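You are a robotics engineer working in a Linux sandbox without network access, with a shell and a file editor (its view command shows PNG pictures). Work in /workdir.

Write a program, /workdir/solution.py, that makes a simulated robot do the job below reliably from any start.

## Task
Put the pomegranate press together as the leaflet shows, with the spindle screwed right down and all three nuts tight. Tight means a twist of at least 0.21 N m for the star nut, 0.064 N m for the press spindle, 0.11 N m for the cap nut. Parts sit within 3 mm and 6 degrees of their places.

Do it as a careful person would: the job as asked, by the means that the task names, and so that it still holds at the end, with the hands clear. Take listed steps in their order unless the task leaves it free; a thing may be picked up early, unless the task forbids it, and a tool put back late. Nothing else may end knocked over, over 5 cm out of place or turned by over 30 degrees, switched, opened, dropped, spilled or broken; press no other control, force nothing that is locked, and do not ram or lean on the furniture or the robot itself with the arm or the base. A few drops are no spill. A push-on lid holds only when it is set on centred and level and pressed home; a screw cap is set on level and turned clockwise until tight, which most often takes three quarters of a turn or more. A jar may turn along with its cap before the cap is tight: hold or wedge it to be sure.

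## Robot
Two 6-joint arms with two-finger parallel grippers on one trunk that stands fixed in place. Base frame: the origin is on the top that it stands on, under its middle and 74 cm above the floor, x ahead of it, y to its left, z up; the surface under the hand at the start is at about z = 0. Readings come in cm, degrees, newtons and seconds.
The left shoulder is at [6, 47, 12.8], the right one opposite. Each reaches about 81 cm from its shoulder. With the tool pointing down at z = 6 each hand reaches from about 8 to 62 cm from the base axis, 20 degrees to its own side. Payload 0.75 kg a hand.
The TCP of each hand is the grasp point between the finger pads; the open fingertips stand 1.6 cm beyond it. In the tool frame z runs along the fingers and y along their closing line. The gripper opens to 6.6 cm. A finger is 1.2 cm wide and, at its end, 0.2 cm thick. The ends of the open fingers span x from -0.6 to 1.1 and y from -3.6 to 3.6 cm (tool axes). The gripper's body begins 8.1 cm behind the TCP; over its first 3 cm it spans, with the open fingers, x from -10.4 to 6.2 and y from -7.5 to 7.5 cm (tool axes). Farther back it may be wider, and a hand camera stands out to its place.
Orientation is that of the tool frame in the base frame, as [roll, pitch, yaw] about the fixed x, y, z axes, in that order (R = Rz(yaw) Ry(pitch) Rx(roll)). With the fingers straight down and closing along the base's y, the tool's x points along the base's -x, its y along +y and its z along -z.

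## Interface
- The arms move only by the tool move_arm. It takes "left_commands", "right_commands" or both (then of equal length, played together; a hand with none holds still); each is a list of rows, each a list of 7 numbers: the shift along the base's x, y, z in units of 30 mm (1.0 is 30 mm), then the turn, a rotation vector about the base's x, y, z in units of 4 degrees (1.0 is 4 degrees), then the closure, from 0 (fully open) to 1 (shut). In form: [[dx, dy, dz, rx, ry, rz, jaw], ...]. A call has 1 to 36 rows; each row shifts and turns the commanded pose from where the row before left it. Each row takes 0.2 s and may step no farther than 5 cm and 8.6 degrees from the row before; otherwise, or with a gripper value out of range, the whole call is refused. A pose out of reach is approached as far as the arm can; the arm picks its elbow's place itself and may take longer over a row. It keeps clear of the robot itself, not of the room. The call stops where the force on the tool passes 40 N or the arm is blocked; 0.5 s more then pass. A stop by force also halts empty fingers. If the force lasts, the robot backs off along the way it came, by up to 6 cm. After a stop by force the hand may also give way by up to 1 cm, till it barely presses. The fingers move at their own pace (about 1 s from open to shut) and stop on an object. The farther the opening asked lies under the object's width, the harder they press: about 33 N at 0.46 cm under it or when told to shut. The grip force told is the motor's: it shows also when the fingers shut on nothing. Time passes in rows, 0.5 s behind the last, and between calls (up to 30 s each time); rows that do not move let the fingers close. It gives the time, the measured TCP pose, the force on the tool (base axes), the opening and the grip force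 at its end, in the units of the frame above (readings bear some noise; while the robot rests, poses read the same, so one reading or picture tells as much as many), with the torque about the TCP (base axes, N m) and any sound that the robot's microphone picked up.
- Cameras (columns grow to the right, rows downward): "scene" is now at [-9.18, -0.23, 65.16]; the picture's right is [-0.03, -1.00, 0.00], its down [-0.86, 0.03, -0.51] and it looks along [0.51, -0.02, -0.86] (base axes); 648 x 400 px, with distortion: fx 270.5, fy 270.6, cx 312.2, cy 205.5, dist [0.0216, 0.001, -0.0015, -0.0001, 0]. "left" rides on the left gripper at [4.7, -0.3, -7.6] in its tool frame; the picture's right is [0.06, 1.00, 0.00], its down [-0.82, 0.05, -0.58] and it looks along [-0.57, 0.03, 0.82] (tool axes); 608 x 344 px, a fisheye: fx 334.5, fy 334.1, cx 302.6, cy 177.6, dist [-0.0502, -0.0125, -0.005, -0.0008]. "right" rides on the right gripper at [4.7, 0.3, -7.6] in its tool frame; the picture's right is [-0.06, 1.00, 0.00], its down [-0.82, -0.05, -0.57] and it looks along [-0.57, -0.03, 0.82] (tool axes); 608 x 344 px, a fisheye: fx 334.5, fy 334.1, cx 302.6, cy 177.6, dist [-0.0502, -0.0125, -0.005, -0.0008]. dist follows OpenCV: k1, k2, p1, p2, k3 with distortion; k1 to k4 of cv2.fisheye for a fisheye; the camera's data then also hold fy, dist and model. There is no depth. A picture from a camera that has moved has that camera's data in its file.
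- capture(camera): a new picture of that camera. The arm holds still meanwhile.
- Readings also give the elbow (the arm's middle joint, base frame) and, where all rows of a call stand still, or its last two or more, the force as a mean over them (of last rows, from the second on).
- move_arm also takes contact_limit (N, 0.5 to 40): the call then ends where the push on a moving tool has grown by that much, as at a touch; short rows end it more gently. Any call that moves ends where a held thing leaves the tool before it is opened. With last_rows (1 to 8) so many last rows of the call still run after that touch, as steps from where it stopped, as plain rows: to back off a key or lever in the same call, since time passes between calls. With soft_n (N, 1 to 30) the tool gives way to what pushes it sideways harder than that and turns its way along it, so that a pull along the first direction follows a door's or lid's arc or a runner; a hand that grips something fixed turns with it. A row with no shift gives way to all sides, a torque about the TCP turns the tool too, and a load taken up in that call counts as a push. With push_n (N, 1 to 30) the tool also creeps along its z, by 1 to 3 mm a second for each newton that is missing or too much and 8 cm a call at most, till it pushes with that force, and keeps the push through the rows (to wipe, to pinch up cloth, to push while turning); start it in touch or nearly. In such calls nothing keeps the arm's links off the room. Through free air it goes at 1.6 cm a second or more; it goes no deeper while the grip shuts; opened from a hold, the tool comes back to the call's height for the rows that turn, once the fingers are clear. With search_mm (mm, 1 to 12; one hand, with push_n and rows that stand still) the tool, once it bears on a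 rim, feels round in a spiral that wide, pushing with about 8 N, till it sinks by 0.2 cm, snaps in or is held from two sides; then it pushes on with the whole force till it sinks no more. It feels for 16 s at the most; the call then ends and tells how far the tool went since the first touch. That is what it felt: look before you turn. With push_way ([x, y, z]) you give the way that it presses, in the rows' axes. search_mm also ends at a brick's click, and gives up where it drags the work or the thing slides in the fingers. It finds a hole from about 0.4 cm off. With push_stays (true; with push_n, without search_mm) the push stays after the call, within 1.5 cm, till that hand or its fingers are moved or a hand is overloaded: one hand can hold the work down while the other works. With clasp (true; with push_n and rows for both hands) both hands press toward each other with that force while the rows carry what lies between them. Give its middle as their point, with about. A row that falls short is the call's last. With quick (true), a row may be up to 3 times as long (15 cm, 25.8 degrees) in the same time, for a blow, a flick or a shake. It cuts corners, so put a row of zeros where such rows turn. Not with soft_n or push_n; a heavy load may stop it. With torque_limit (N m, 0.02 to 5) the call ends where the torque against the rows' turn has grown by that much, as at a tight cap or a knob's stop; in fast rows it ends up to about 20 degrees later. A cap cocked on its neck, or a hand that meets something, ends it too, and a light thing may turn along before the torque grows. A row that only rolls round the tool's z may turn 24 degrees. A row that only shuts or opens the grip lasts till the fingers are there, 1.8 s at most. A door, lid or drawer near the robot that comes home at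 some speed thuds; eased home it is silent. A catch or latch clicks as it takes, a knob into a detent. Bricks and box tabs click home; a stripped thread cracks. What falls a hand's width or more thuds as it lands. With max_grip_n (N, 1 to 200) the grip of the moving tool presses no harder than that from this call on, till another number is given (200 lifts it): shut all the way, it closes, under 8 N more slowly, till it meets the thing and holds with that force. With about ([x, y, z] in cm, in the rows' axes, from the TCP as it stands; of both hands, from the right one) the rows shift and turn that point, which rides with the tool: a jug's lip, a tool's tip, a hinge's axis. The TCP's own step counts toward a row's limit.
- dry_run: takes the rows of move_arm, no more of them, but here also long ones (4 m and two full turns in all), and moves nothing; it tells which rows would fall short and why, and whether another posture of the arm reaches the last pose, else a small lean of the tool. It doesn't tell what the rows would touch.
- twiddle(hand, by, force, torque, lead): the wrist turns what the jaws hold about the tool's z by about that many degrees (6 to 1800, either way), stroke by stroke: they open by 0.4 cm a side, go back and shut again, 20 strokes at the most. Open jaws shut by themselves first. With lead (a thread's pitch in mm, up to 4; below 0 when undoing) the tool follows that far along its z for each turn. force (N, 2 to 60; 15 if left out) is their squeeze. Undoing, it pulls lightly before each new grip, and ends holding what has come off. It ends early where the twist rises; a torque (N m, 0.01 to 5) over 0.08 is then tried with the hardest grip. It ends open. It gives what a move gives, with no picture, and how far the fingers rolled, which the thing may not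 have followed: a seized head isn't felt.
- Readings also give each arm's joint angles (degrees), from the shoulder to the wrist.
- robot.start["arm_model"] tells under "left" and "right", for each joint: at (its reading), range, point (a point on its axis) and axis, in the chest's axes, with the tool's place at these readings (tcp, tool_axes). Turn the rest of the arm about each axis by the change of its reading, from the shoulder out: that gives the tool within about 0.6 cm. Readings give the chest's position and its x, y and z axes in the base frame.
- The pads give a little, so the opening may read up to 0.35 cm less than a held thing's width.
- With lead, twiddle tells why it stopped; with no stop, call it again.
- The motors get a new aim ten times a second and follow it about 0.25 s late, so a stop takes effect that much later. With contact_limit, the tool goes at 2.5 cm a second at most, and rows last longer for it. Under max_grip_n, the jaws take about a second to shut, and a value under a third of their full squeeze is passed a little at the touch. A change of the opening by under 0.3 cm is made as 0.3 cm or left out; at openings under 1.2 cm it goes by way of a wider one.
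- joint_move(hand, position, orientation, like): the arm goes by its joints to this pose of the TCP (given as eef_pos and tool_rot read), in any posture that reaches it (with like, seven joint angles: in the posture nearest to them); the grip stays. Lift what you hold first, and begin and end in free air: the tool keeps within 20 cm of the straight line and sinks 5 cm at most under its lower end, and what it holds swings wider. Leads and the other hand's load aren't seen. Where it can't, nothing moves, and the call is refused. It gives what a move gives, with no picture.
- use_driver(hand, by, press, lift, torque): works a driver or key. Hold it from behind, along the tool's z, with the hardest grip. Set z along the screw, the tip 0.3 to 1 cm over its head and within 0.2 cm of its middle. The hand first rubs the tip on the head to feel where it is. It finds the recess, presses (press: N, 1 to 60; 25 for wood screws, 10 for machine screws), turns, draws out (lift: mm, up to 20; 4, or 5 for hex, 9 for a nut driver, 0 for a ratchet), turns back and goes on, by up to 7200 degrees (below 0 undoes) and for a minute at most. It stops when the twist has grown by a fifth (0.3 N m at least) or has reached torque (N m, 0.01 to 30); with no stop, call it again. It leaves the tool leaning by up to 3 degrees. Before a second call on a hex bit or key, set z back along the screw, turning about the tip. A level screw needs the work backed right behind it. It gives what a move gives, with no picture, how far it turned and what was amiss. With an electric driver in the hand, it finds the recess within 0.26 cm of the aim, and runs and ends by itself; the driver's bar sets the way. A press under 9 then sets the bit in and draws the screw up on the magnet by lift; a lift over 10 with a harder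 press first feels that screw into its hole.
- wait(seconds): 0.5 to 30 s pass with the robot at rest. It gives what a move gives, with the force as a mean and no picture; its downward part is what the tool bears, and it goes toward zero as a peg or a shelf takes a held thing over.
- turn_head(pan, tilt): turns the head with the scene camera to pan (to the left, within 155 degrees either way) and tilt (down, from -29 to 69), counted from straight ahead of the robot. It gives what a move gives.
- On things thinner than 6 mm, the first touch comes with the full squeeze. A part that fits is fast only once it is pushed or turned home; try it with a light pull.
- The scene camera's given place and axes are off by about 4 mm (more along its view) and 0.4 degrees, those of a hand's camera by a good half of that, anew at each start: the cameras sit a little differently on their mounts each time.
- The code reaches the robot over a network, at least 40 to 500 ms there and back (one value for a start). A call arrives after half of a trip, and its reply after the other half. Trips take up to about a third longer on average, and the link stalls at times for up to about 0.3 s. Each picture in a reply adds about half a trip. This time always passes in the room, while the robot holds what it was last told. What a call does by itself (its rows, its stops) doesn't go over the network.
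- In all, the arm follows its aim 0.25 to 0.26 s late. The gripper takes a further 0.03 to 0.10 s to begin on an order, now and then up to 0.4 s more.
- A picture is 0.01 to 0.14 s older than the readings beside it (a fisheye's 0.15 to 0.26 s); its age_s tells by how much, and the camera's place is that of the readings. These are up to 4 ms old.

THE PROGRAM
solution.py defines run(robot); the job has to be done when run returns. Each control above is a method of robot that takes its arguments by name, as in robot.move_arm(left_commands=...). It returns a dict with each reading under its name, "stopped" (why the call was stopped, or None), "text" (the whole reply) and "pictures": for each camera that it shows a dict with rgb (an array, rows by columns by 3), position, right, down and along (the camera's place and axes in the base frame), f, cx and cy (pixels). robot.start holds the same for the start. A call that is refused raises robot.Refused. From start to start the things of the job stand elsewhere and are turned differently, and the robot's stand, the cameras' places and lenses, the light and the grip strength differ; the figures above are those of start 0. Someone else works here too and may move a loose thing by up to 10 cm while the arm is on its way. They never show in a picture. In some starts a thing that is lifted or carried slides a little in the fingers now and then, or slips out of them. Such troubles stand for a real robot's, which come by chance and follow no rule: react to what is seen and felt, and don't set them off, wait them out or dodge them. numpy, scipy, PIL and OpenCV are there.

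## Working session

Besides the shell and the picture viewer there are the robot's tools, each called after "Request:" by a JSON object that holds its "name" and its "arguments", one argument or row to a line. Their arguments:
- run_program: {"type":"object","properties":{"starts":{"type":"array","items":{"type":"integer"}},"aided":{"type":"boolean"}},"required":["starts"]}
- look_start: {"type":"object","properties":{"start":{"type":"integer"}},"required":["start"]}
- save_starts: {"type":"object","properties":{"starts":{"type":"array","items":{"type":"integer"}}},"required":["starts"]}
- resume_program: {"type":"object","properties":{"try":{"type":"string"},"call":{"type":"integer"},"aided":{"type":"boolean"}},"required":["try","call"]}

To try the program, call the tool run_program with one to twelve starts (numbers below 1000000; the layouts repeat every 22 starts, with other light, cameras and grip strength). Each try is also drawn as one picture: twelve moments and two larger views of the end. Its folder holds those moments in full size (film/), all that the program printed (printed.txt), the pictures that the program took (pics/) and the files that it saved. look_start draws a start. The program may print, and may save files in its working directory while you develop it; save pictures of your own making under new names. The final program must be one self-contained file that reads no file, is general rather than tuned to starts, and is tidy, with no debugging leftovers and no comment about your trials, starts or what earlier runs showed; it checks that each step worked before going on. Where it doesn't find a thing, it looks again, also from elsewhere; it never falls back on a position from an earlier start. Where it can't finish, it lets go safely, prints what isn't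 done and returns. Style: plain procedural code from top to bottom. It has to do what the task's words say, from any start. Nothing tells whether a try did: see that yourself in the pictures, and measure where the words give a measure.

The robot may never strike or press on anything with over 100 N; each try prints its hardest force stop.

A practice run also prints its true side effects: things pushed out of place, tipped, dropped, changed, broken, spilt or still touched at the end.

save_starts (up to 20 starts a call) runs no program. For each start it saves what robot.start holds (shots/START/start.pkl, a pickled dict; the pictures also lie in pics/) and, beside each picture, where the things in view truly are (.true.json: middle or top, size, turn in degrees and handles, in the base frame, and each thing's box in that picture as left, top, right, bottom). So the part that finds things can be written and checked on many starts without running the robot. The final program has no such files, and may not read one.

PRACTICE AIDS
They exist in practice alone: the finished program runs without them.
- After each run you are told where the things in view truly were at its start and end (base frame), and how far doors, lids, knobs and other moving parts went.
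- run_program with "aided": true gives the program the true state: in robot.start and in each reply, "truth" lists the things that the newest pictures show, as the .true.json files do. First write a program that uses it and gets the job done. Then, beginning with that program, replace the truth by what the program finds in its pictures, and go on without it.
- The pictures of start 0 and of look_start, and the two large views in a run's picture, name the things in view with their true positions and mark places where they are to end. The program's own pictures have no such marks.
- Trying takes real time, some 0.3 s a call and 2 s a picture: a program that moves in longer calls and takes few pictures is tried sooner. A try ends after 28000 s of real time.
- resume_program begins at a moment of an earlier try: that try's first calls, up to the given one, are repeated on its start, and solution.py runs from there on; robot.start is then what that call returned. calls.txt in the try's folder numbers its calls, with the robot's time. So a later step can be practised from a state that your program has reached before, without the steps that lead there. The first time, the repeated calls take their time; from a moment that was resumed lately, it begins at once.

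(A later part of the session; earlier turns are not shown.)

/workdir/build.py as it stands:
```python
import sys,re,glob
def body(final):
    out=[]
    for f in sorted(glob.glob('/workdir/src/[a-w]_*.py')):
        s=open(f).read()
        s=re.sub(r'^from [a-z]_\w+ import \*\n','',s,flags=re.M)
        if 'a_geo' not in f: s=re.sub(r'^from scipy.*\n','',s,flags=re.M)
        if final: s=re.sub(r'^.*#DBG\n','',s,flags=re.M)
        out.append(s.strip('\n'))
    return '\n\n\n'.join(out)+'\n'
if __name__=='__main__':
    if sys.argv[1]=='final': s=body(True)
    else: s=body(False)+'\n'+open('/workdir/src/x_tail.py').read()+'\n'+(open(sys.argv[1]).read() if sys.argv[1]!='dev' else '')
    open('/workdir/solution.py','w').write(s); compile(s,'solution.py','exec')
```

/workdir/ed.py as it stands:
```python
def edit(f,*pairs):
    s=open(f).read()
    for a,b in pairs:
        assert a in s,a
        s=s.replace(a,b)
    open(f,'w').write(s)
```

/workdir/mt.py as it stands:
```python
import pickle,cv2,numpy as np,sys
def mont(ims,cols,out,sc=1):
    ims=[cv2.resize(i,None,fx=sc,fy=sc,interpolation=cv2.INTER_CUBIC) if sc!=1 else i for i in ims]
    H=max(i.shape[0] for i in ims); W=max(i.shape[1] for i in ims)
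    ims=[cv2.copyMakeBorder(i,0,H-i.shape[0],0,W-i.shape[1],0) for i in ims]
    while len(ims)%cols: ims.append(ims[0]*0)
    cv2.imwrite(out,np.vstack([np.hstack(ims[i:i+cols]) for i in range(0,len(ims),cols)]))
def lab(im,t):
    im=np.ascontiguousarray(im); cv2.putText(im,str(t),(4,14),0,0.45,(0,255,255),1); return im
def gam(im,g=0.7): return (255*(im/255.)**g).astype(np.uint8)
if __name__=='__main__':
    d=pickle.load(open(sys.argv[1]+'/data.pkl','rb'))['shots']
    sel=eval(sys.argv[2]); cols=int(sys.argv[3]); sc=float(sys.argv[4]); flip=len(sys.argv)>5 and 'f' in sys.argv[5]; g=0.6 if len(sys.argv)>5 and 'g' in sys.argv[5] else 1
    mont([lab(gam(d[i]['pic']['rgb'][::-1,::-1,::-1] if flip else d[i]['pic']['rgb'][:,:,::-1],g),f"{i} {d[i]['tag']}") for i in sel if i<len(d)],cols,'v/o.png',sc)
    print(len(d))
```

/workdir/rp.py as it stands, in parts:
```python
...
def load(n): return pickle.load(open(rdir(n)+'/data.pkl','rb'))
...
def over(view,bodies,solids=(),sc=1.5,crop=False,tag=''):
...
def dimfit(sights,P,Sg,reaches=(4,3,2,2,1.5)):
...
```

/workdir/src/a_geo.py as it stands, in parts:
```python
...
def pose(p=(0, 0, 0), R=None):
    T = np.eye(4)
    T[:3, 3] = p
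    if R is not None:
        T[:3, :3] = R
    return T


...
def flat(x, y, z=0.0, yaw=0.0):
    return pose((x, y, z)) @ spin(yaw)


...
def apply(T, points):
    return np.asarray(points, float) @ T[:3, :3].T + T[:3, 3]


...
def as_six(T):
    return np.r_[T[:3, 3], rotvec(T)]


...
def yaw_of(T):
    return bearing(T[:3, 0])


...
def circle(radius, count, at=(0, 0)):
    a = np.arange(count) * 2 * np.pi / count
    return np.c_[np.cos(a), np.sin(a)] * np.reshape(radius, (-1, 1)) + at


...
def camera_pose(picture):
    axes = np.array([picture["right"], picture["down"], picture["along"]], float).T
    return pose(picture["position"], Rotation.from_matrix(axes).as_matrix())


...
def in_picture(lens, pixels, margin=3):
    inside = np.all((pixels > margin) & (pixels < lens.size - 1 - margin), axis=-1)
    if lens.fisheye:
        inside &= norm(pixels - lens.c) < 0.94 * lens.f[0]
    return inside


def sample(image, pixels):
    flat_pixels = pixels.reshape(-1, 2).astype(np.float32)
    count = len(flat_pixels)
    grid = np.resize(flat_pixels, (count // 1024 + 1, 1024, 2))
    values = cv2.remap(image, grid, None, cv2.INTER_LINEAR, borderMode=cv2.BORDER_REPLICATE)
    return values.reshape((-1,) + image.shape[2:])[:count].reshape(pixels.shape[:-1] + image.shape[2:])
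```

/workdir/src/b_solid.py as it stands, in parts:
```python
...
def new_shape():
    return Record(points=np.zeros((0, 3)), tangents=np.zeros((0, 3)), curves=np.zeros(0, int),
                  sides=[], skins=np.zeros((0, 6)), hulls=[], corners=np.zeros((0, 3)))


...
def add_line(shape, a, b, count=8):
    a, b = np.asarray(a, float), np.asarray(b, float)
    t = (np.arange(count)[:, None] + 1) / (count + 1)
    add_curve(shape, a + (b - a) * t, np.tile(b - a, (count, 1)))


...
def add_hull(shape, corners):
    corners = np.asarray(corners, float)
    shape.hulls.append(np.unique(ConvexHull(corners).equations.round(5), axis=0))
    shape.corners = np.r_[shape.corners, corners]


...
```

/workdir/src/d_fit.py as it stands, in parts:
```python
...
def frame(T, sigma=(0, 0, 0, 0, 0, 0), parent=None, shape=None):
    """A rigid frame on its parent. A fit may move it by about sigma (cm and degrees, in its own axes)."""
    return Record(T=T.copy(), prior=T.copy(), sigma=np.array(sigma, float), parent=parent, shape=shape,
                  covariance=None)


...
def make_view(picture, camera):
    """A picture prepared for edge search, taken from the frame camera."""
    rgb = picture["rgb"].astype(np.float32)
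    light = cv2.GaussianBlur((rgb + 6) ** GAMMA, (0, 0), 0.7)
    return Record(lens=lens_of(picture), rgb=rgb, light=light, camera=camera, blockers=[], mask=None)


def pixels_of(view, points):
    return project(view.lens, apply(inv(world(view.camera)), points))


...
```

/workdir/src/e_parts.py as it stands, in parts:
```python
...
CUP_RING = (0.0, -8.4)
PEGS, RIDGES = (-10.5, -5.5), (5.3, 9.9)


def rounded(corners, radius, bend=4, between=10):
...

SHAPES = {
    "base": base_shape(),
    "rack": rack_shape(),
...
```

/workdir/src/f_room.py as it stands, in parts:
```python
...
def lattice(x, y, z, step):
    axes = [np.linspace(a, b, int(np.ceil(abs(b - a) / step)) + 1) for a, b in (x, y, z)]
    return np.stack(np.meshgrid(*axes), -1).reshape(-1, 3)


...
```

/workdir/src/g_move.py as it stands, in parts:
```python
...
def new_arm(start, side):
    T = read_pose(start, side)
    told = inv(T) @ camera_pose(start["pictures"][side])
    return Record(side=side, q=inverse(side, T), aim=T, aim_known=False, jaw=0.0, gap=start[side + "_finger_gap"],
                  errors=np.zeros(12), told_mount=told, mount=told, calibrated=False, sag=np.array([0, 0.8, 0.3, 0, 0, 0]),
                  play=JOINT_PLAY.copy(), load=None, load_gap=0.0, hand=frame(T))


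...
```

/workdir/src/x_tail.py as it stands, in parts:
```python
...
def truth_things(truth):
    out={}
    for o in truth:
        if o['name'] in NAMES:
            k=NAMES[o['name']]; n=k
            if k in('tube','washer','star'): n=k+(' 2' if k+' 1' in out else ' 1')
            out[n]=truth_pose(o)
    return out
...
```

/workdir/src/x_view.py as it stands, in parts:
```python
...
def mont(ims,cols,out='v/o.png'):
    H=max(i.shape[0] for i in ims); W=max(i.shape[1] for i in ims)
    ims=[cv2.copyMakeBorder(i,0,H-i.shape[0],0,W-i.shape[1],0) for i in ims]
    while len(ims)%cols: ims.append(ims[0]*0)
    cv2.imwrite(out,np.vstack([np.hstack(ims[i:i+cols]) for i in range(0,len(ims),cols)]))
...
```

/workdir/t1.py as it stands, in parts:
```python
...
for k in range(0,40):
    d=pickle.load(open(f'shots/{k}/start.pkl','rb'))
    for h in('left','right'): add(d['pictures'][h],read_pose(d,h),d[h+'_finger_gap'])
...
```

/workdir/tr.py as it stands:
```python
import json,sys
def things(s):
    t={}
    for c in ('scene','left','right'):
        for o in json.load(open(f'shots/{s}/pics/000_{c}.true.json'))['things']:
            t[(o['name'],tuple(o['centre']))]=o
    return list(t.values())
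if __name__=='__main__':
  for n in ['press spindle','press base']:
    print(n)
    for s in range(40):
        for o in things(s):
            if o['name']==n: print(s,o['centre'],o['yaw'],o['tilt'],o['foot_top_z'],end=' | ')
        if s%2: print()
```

```bash
cd /workdir && python - <<'E'
from rp import *
ims=[]
for k in (1,5,9,12,14,16,18,20,21):
    d=pickle.load(open(f'shots/{k}/start.pkl','rb')); im=d['pictures']['scene']['rgb'][:,:,::-1].copy()
    cv2.putText(im,str(k),(4,16),0,.6,(0,255,255),1); ims.append(im)
mont(ims,3,'v/o.png')
E
```

```text
(no output)
```

View /workdir/v/o.png

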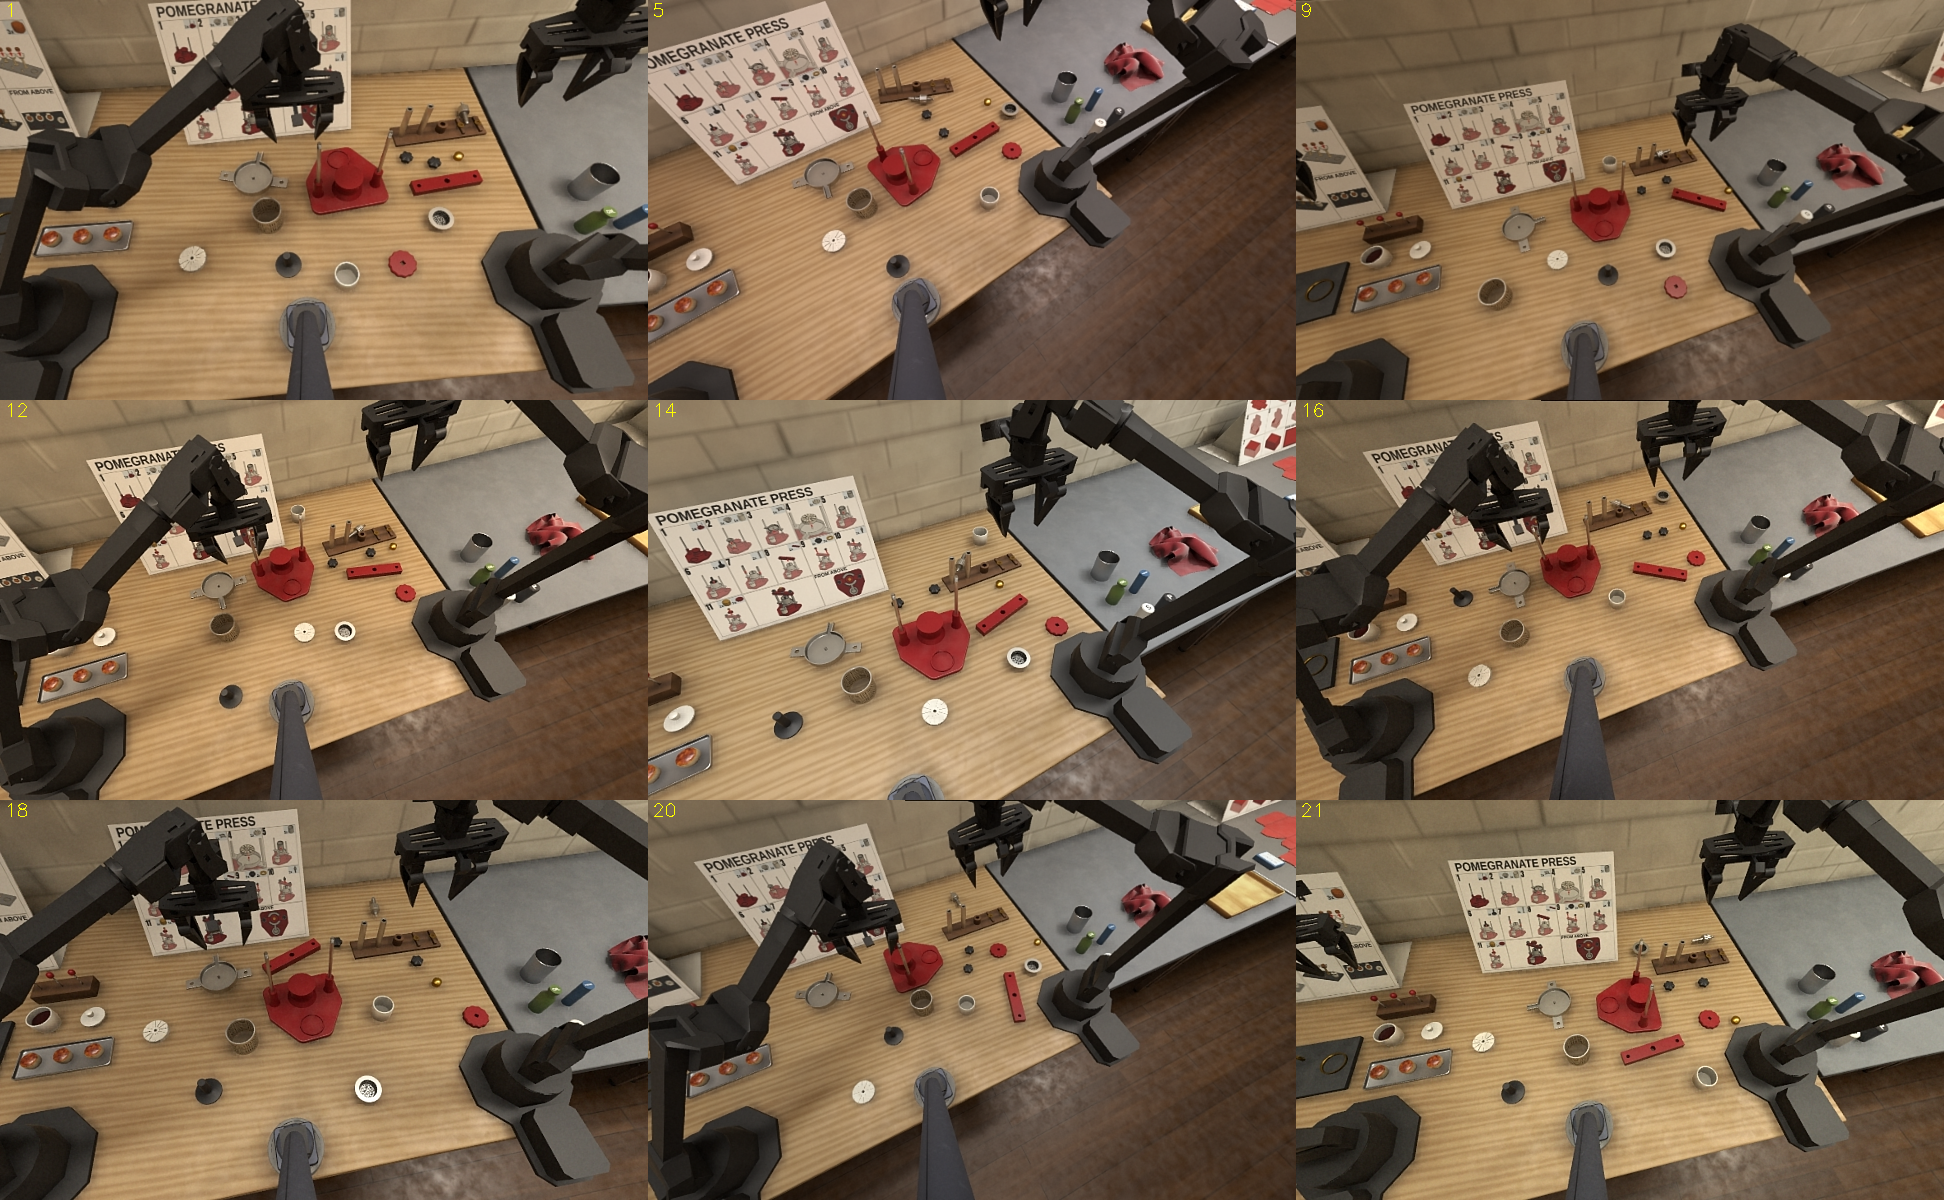

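```bash
cd /workdir && cat > t3.py <<'E'
from rp import *
ims=[]
X,Y=np.meshgrid(np.arange(80,-10,-.25),np.arange(70,-70,-.25),indexing='ij')
for k in (5,9,14,21,17,3,6,10,13):
    d=pickle.load(open(f'shots/{k}/start.pkl','rb')); p=d['pictures']['scene']; v=make_view(p,frame(camera_pose(p)))
    px=pixels_of(v,np.stack([X,Y,0*X],-1)); im=(sample(v.rgb,px)*in_picture(v.lens,px,0)[...,None]).astype(np.uint8)[:,:,::-1].copy()
    for x in range(0,80,10): cv2.line(im,(0,(80-x)*4),(560,(80-x)*4),(255,255,0) if x==50 else (120,120,0),1)
    for y in range(-60,70,20): cv2.line(im,((70-y)*4,0),((70-y)*4,360),(120,120,0),1)
    cv2.putText(im,str(k),(4,16),0,.6,(0,255,255),1); ims.append(im)
mont(ims,3,'v/o.png')
E
python t3.py
```

```text
(no output)
```

View /workdir/v/o.png

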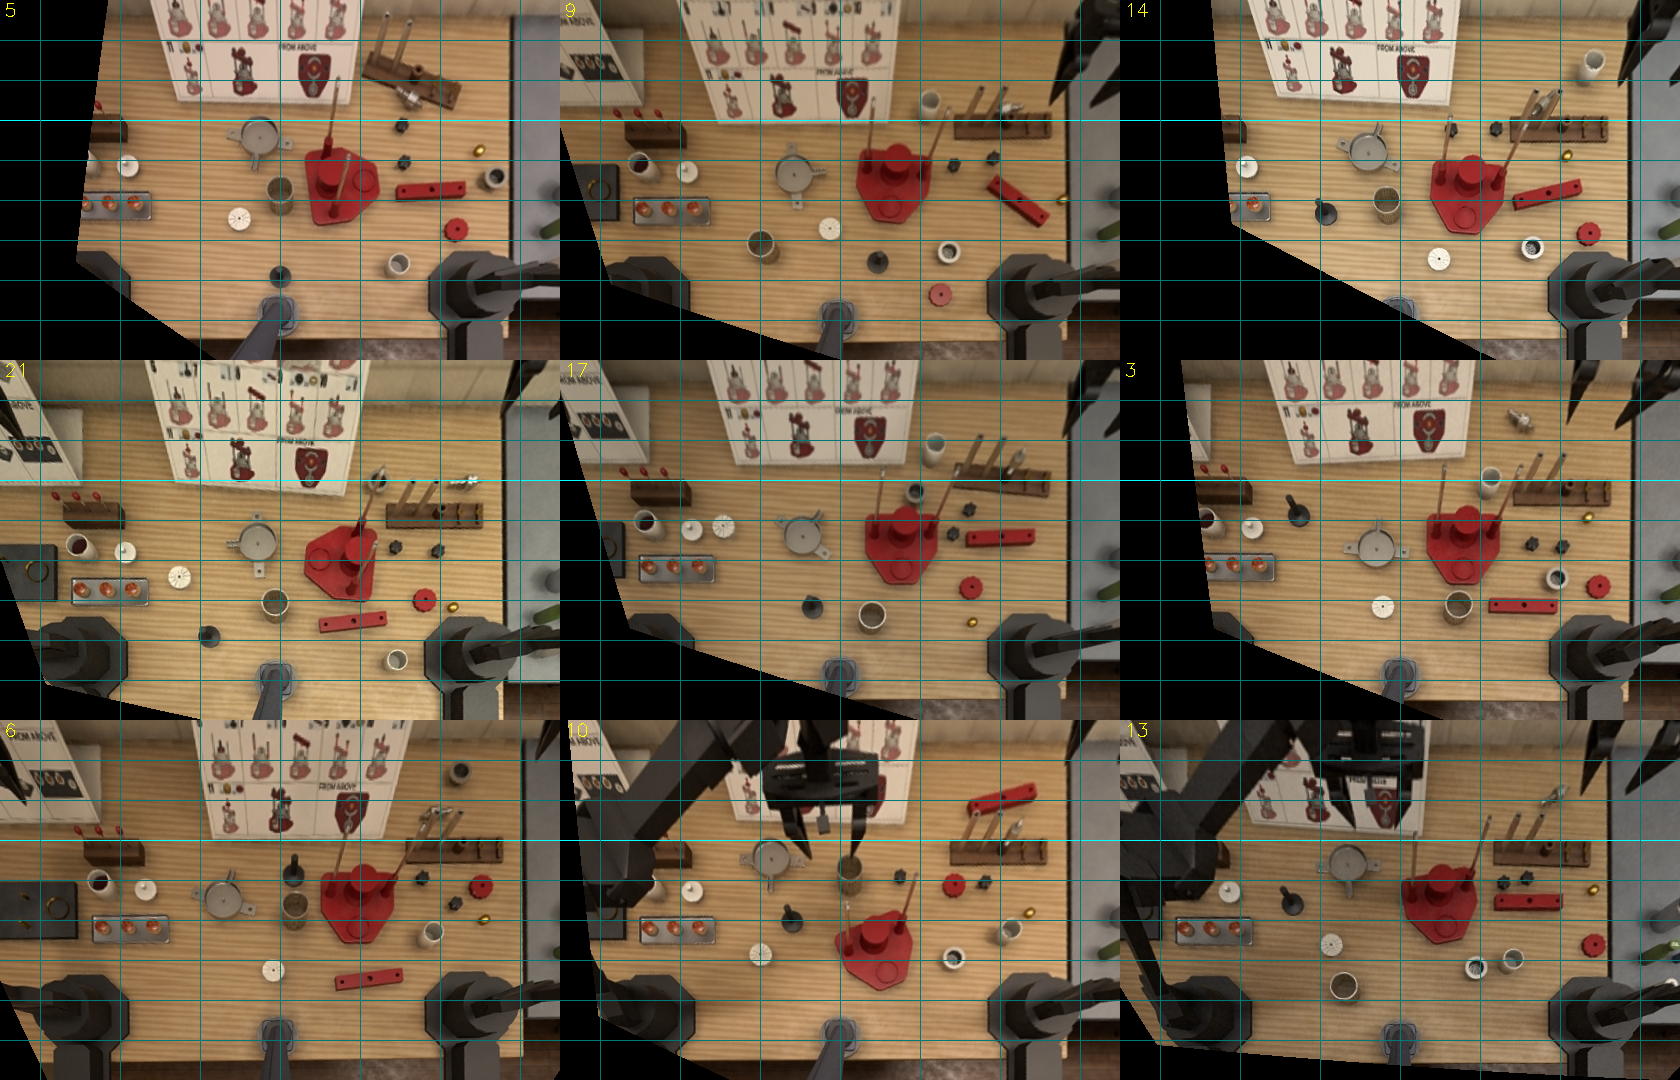

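```bash
cd /workdir && cat > t3.py <<'E'
from rp import *
import tr,json
def tints(rgb):
    l=np.log(cv2.GaussianBlur(rgb,(0,0),.6)+6); return np.stack([l[...,1],l[...,0]-l[...,1],l[...,1]-l[...,2]],-1)
S={}
spots={'cup':[(2.23,4),(1.3,4),(0,4)],'catcher':[(2.25,2),(.9,1)],'disc':[(2.2,1.2),(1.2,1.2),(0,1.2)],'basket':[(2.95,5.5),(1.8,5.5)],'plunger':[(2,.45)],'pan':[(3,.5)],'grip':[(1.7,1.2)],'star':[(.7,1.7)],'cap':[(.6,1.2)],'bar':[(1.1,1.8)],'base':[(2,6.2),(4.5,1.4)],'spindle':[(0,0)],'tube':[(0,6)],'washer':[(.6,.2)]}
TB=[]
for k in range(40):
    d=pickle.load(open(f'shots/{k}/start.pkl','rb')); p=d['pictures']['scene']; v=make_view(p,frame(camera_pose(p))); t=tints(v.rgb)
    g=lattice((8,48),(-45,20),(0,0),1); px=pixels_of(v,g); tb=np.median(sample(t,px[in_picture(v.lens,px)]),0); TB.append(tb); t=t-tb
    S.setdefault('table',[]).extend(sample(t,px[in_picture(v.lens,px)])[::9])
    T=truth_things(tr.things(k)); 
    for n,P in T.items():
        kind=n.split()[0]
        for j,(r,z) in enumerate(spots[kind]):
            pts=apply(P,np.c_[circle(r,12),np.full(12,z)])
            if kind=='spindle': pts=apply(P,(0,0,4.1))+np.c_[circle(.6,12),np.zeros(12)]
            S.setdefault(f'{kind}{j}',[]).append(np.median(sample(t,pixels_of(v,pts)),0))
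    if 'tube 2' in T:
        a,b=T['tube 1'],T['tube 2']
        if (b-a)[:3,3]@a[:3,0]<0: a=b
        R=flat(*a[:2,3],0,yaw_of(a))@pose((10.5,0,0)); S.setdefault('rack',[]).append(np.median(sample(t,pixels_of(v,apply(R,lattice((-11,10),(-2,2),(.8,.8),2)))),0))
print(np.mean(TB,0),np.std(TB,0))
for k,v in S.items(): v=np.array(v); print(k,len(v),np.median(v,0),np.percentile(v,12,0),np.percentile(v,88,0))
E
python t3.py; python - <<'E'
from rp import *
import tr
ims=[]
for k in (0,17,21,9,3):
    d=pickle.load(open(f'shots/{k}/start.pkl','rb')); p=d['pictures']['scene']; v=make_view(p,frame(camera_pose(p)))
    T=truth_things(tr.things(k))
    for n in ('cup','catcher','disc','basket','plunger','spindle','star 1','lid'):
        c=apply(T[n],(0,0,1.5)) if n in T else np.array([38,37.5,1.])
        u=pixels_of(v,c); ims.append(cv2.resize(cv2.getRectSubPix(p['rgb'],(44,44),tuple(map(float,u)))[:,:,::-1],(176,176),interpolation=cv2.INTER_CUBIC))
mont(ims,8,'v/o.png')
E
```

```text
[4.87 0.23 0.35] [0.08 0.02 0.03]
table 12037 [-0. -0.  0.] [-0.93 -0.03 -0.22] [0.15 0.55 0.04]
base0 40 [-1.18  1.03 -0.29] [-1.25  0.99 -0.3 ] [-1.1   1.05 -0.27]
base1 40 [-1.2   0.93 -0.28] [-1.27  0.88 -0.29] [-1.12  0.97 -0.27]
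cup0 40 [ 0.07 -0.1  -0.15] [-0.09 -0.12 -0.17] [ 0.17 -0.09 -0.12]
cup1 40 [-0.22 -0.13 -0.17] [-0.41 -0.14 -0.19] [-0.07 -0.11 -0.15]
cup2 40 [-0.37 -0.13 -0.17] [-0.5  -0.15 -0.2 ] [-0.07 -0.11 -0.15]
catcher0 40 [ 0.14 -0.13 -0.2 ] [-0.32 -0.15 -0.23] [ 0.39 -0.06 -0.08]
catcher1 40 [-0.2  -0.16 -0.23] [-0.7  -0.17 -0.25] [ 0.15 -0.11 -0.15]
pan0 40 [-0.05 -0.12 -0.19] [-0.11 -0.13 -0.2 ] [-0.01 -0.11 -0.18]
disc0 40 [ 0.45 -0.15 -0.21] [ 0.33 -0.16 -0.22] [ 0.52 -0.14 -0.2 ]
disc1 40 [ 0.46 -0.15 -0.21] [ 0.36 -0.17 -0.22] [ 0.51 -0.15 -0.21]
disc2 40 [ 0.4  -0.15 -0.21] [ 0.15 -0.16 -0.22] [ 0.48 -0.14 -0.19]
basket0 40 [-0.16 -0.02 -0.06] [-0.38 -0.08 -0.14] [0.05 0.   0.01]
basket1 40 [-0.67  0.    0.02] [-0.78 -0.02 -0.05] [-0.55  0.02  0.04]
plunger0 40 [-0.79 -0.12 -0.21] [-1.   -0.15 -0.25] [-0.61 -0.07 -0.13]
tube0 80 [-0.36  0.06  0.07] [-0.45  0.03  0.04] [-0.28  0.11  0.1 ]
bar0 40 [-1.04  0.92 -0.28] [-1.19  0.78 -0.29] [-0.84  0.97 -0.23]
washer0 64 [-0.59  0.11  0.2 ] [-0.83  0.08  0.03] [-0.43  0.13  0.29]
grip0 40 [-0.87  0.86 -0.29] [-1.01  0.59 -0.3 ] [-0.66  0.93 -0.26]
star0 80 [-0.83 -0.09 -0.17] [-0.91 -0.13 -0.23] [-0.63 -0.02 -0.05]
spindle0 40 [-0.26 -0.05 -0.09] [-0.43 -0.12 -0.2 ] [0.   0.02 0.01]
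rack 40 [-0.68  0.11  0.03] [-0.76  0.09  0.01] [-0.57  0.12  0.04]
cap0 10 [-0.24  0.07  0.35] [-0.41  0.02  0.26] [-0.02  0.13  0.76]
```

View /workdir/v/o.png

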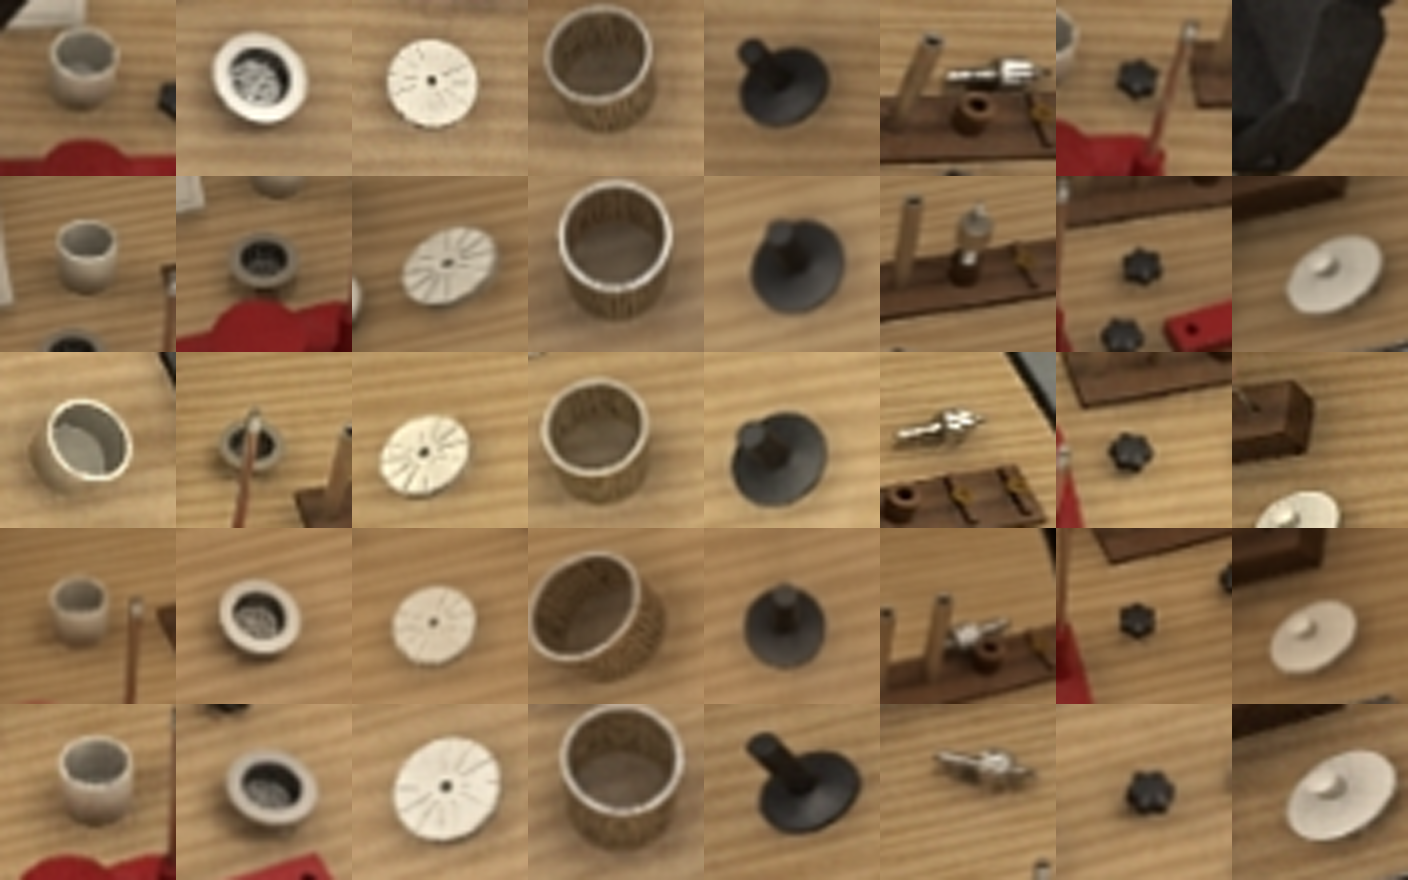

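```bash
cd /workdir && python - <<'E'
from ed import edit
edit('src/e_parts.py',('''SHAPES = {
''','''def leaflet_shape():
    """The leaflet leans back from its lower edge."""
    shape = new_shape()
    corners = [(0, -LEAFLET[1], 0), (0, LEAFLET[1], 0), LEAFLET, LEAFLET * (1, -1, 1)]
    add_hull(shape, corners + [LEAFLET * (1, 1, 0), LEAFLET * (1, -1, 0)])
    for a, b in zip(corners, corners[1:] + corners[:1]):
        add_line(shape, a, b, 25)
    shape.posts = [(x, y, 3, 0.5) for x in (3, 9, 15) for y in np.linspace(-18.5, 18.5, 11)]
    return shape


SHAPES = {
    "leaflet": leaflet_shape(),
'''),("PEGS, RIDGES = (-10.5, -5.5), (5.3, 9.9)\n","PEGS, RIDGES = (-10.5, -5.5), (5.3, 9.9)\nLEAFLET = np.array([18.0, 21.5, 25.0])\n"))
E
cat > t3.py <<'E'
from rp import *
def mk(P):
    shape=new_shape(); L=np.array([P['d'],P['w'],P['h']]); c=[(0,-L[1],P['z']),(0,L[1],P['z']),L,L*(1,-1,1)]
    for a,b in zip(c,c[1:]+c[:1]): add_line(shape,a,b,25)
    return shape
P=dict(d=18,w=21.5,h=25,z=0); S=[]
for k,(x,y,a) in {5:(54.5,4,0),9:(49.3,9,0),14:(55,8.5,-3),21:(48,5,-4),17:(54,5,0),3:(54.5,5,2),6:(50.5,-4,0)}.items():
    d=pickle.load(open(f'shots/{k}/start.pkl','rb')); p=d['pictures']['scene']; v=make_view(p,frame(camera_pose(p),(.3,.3,.4,.3,.3,.3)))
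    b=frame(flat(x,y,0,a),(2,2,0,0,0,3),shape=mk(P)); b.make=mk; S.append((v,[b],[]))
dimfit(S,P,dict(d=3,w=1,h=3,z=.01),(12,8,5,3,2)); print([as_six(s[1][0].T)[[0,1,5]] for s in S])
mont([over(*s,sc=1) for s in S[:6]],3,'v/o.png')
E
python t3.py
```

```text
{'d': '15.182~0.167', 'w': '21.250~0.065', 'h': '26.272~0.125', 'z': '-0.000~0.010'}
[array([53.82,  4.1 , -1.13]), array([49.29,  9.22,  0.12]), array([54.07,  8.88, -2.92]), array([48.03,  5.06, -4.74]), array([54.65,  5.15,  0.15]), array([55.1 ,  5.23,  2.42]), array([50.42, -4.34, -0.06])]
```

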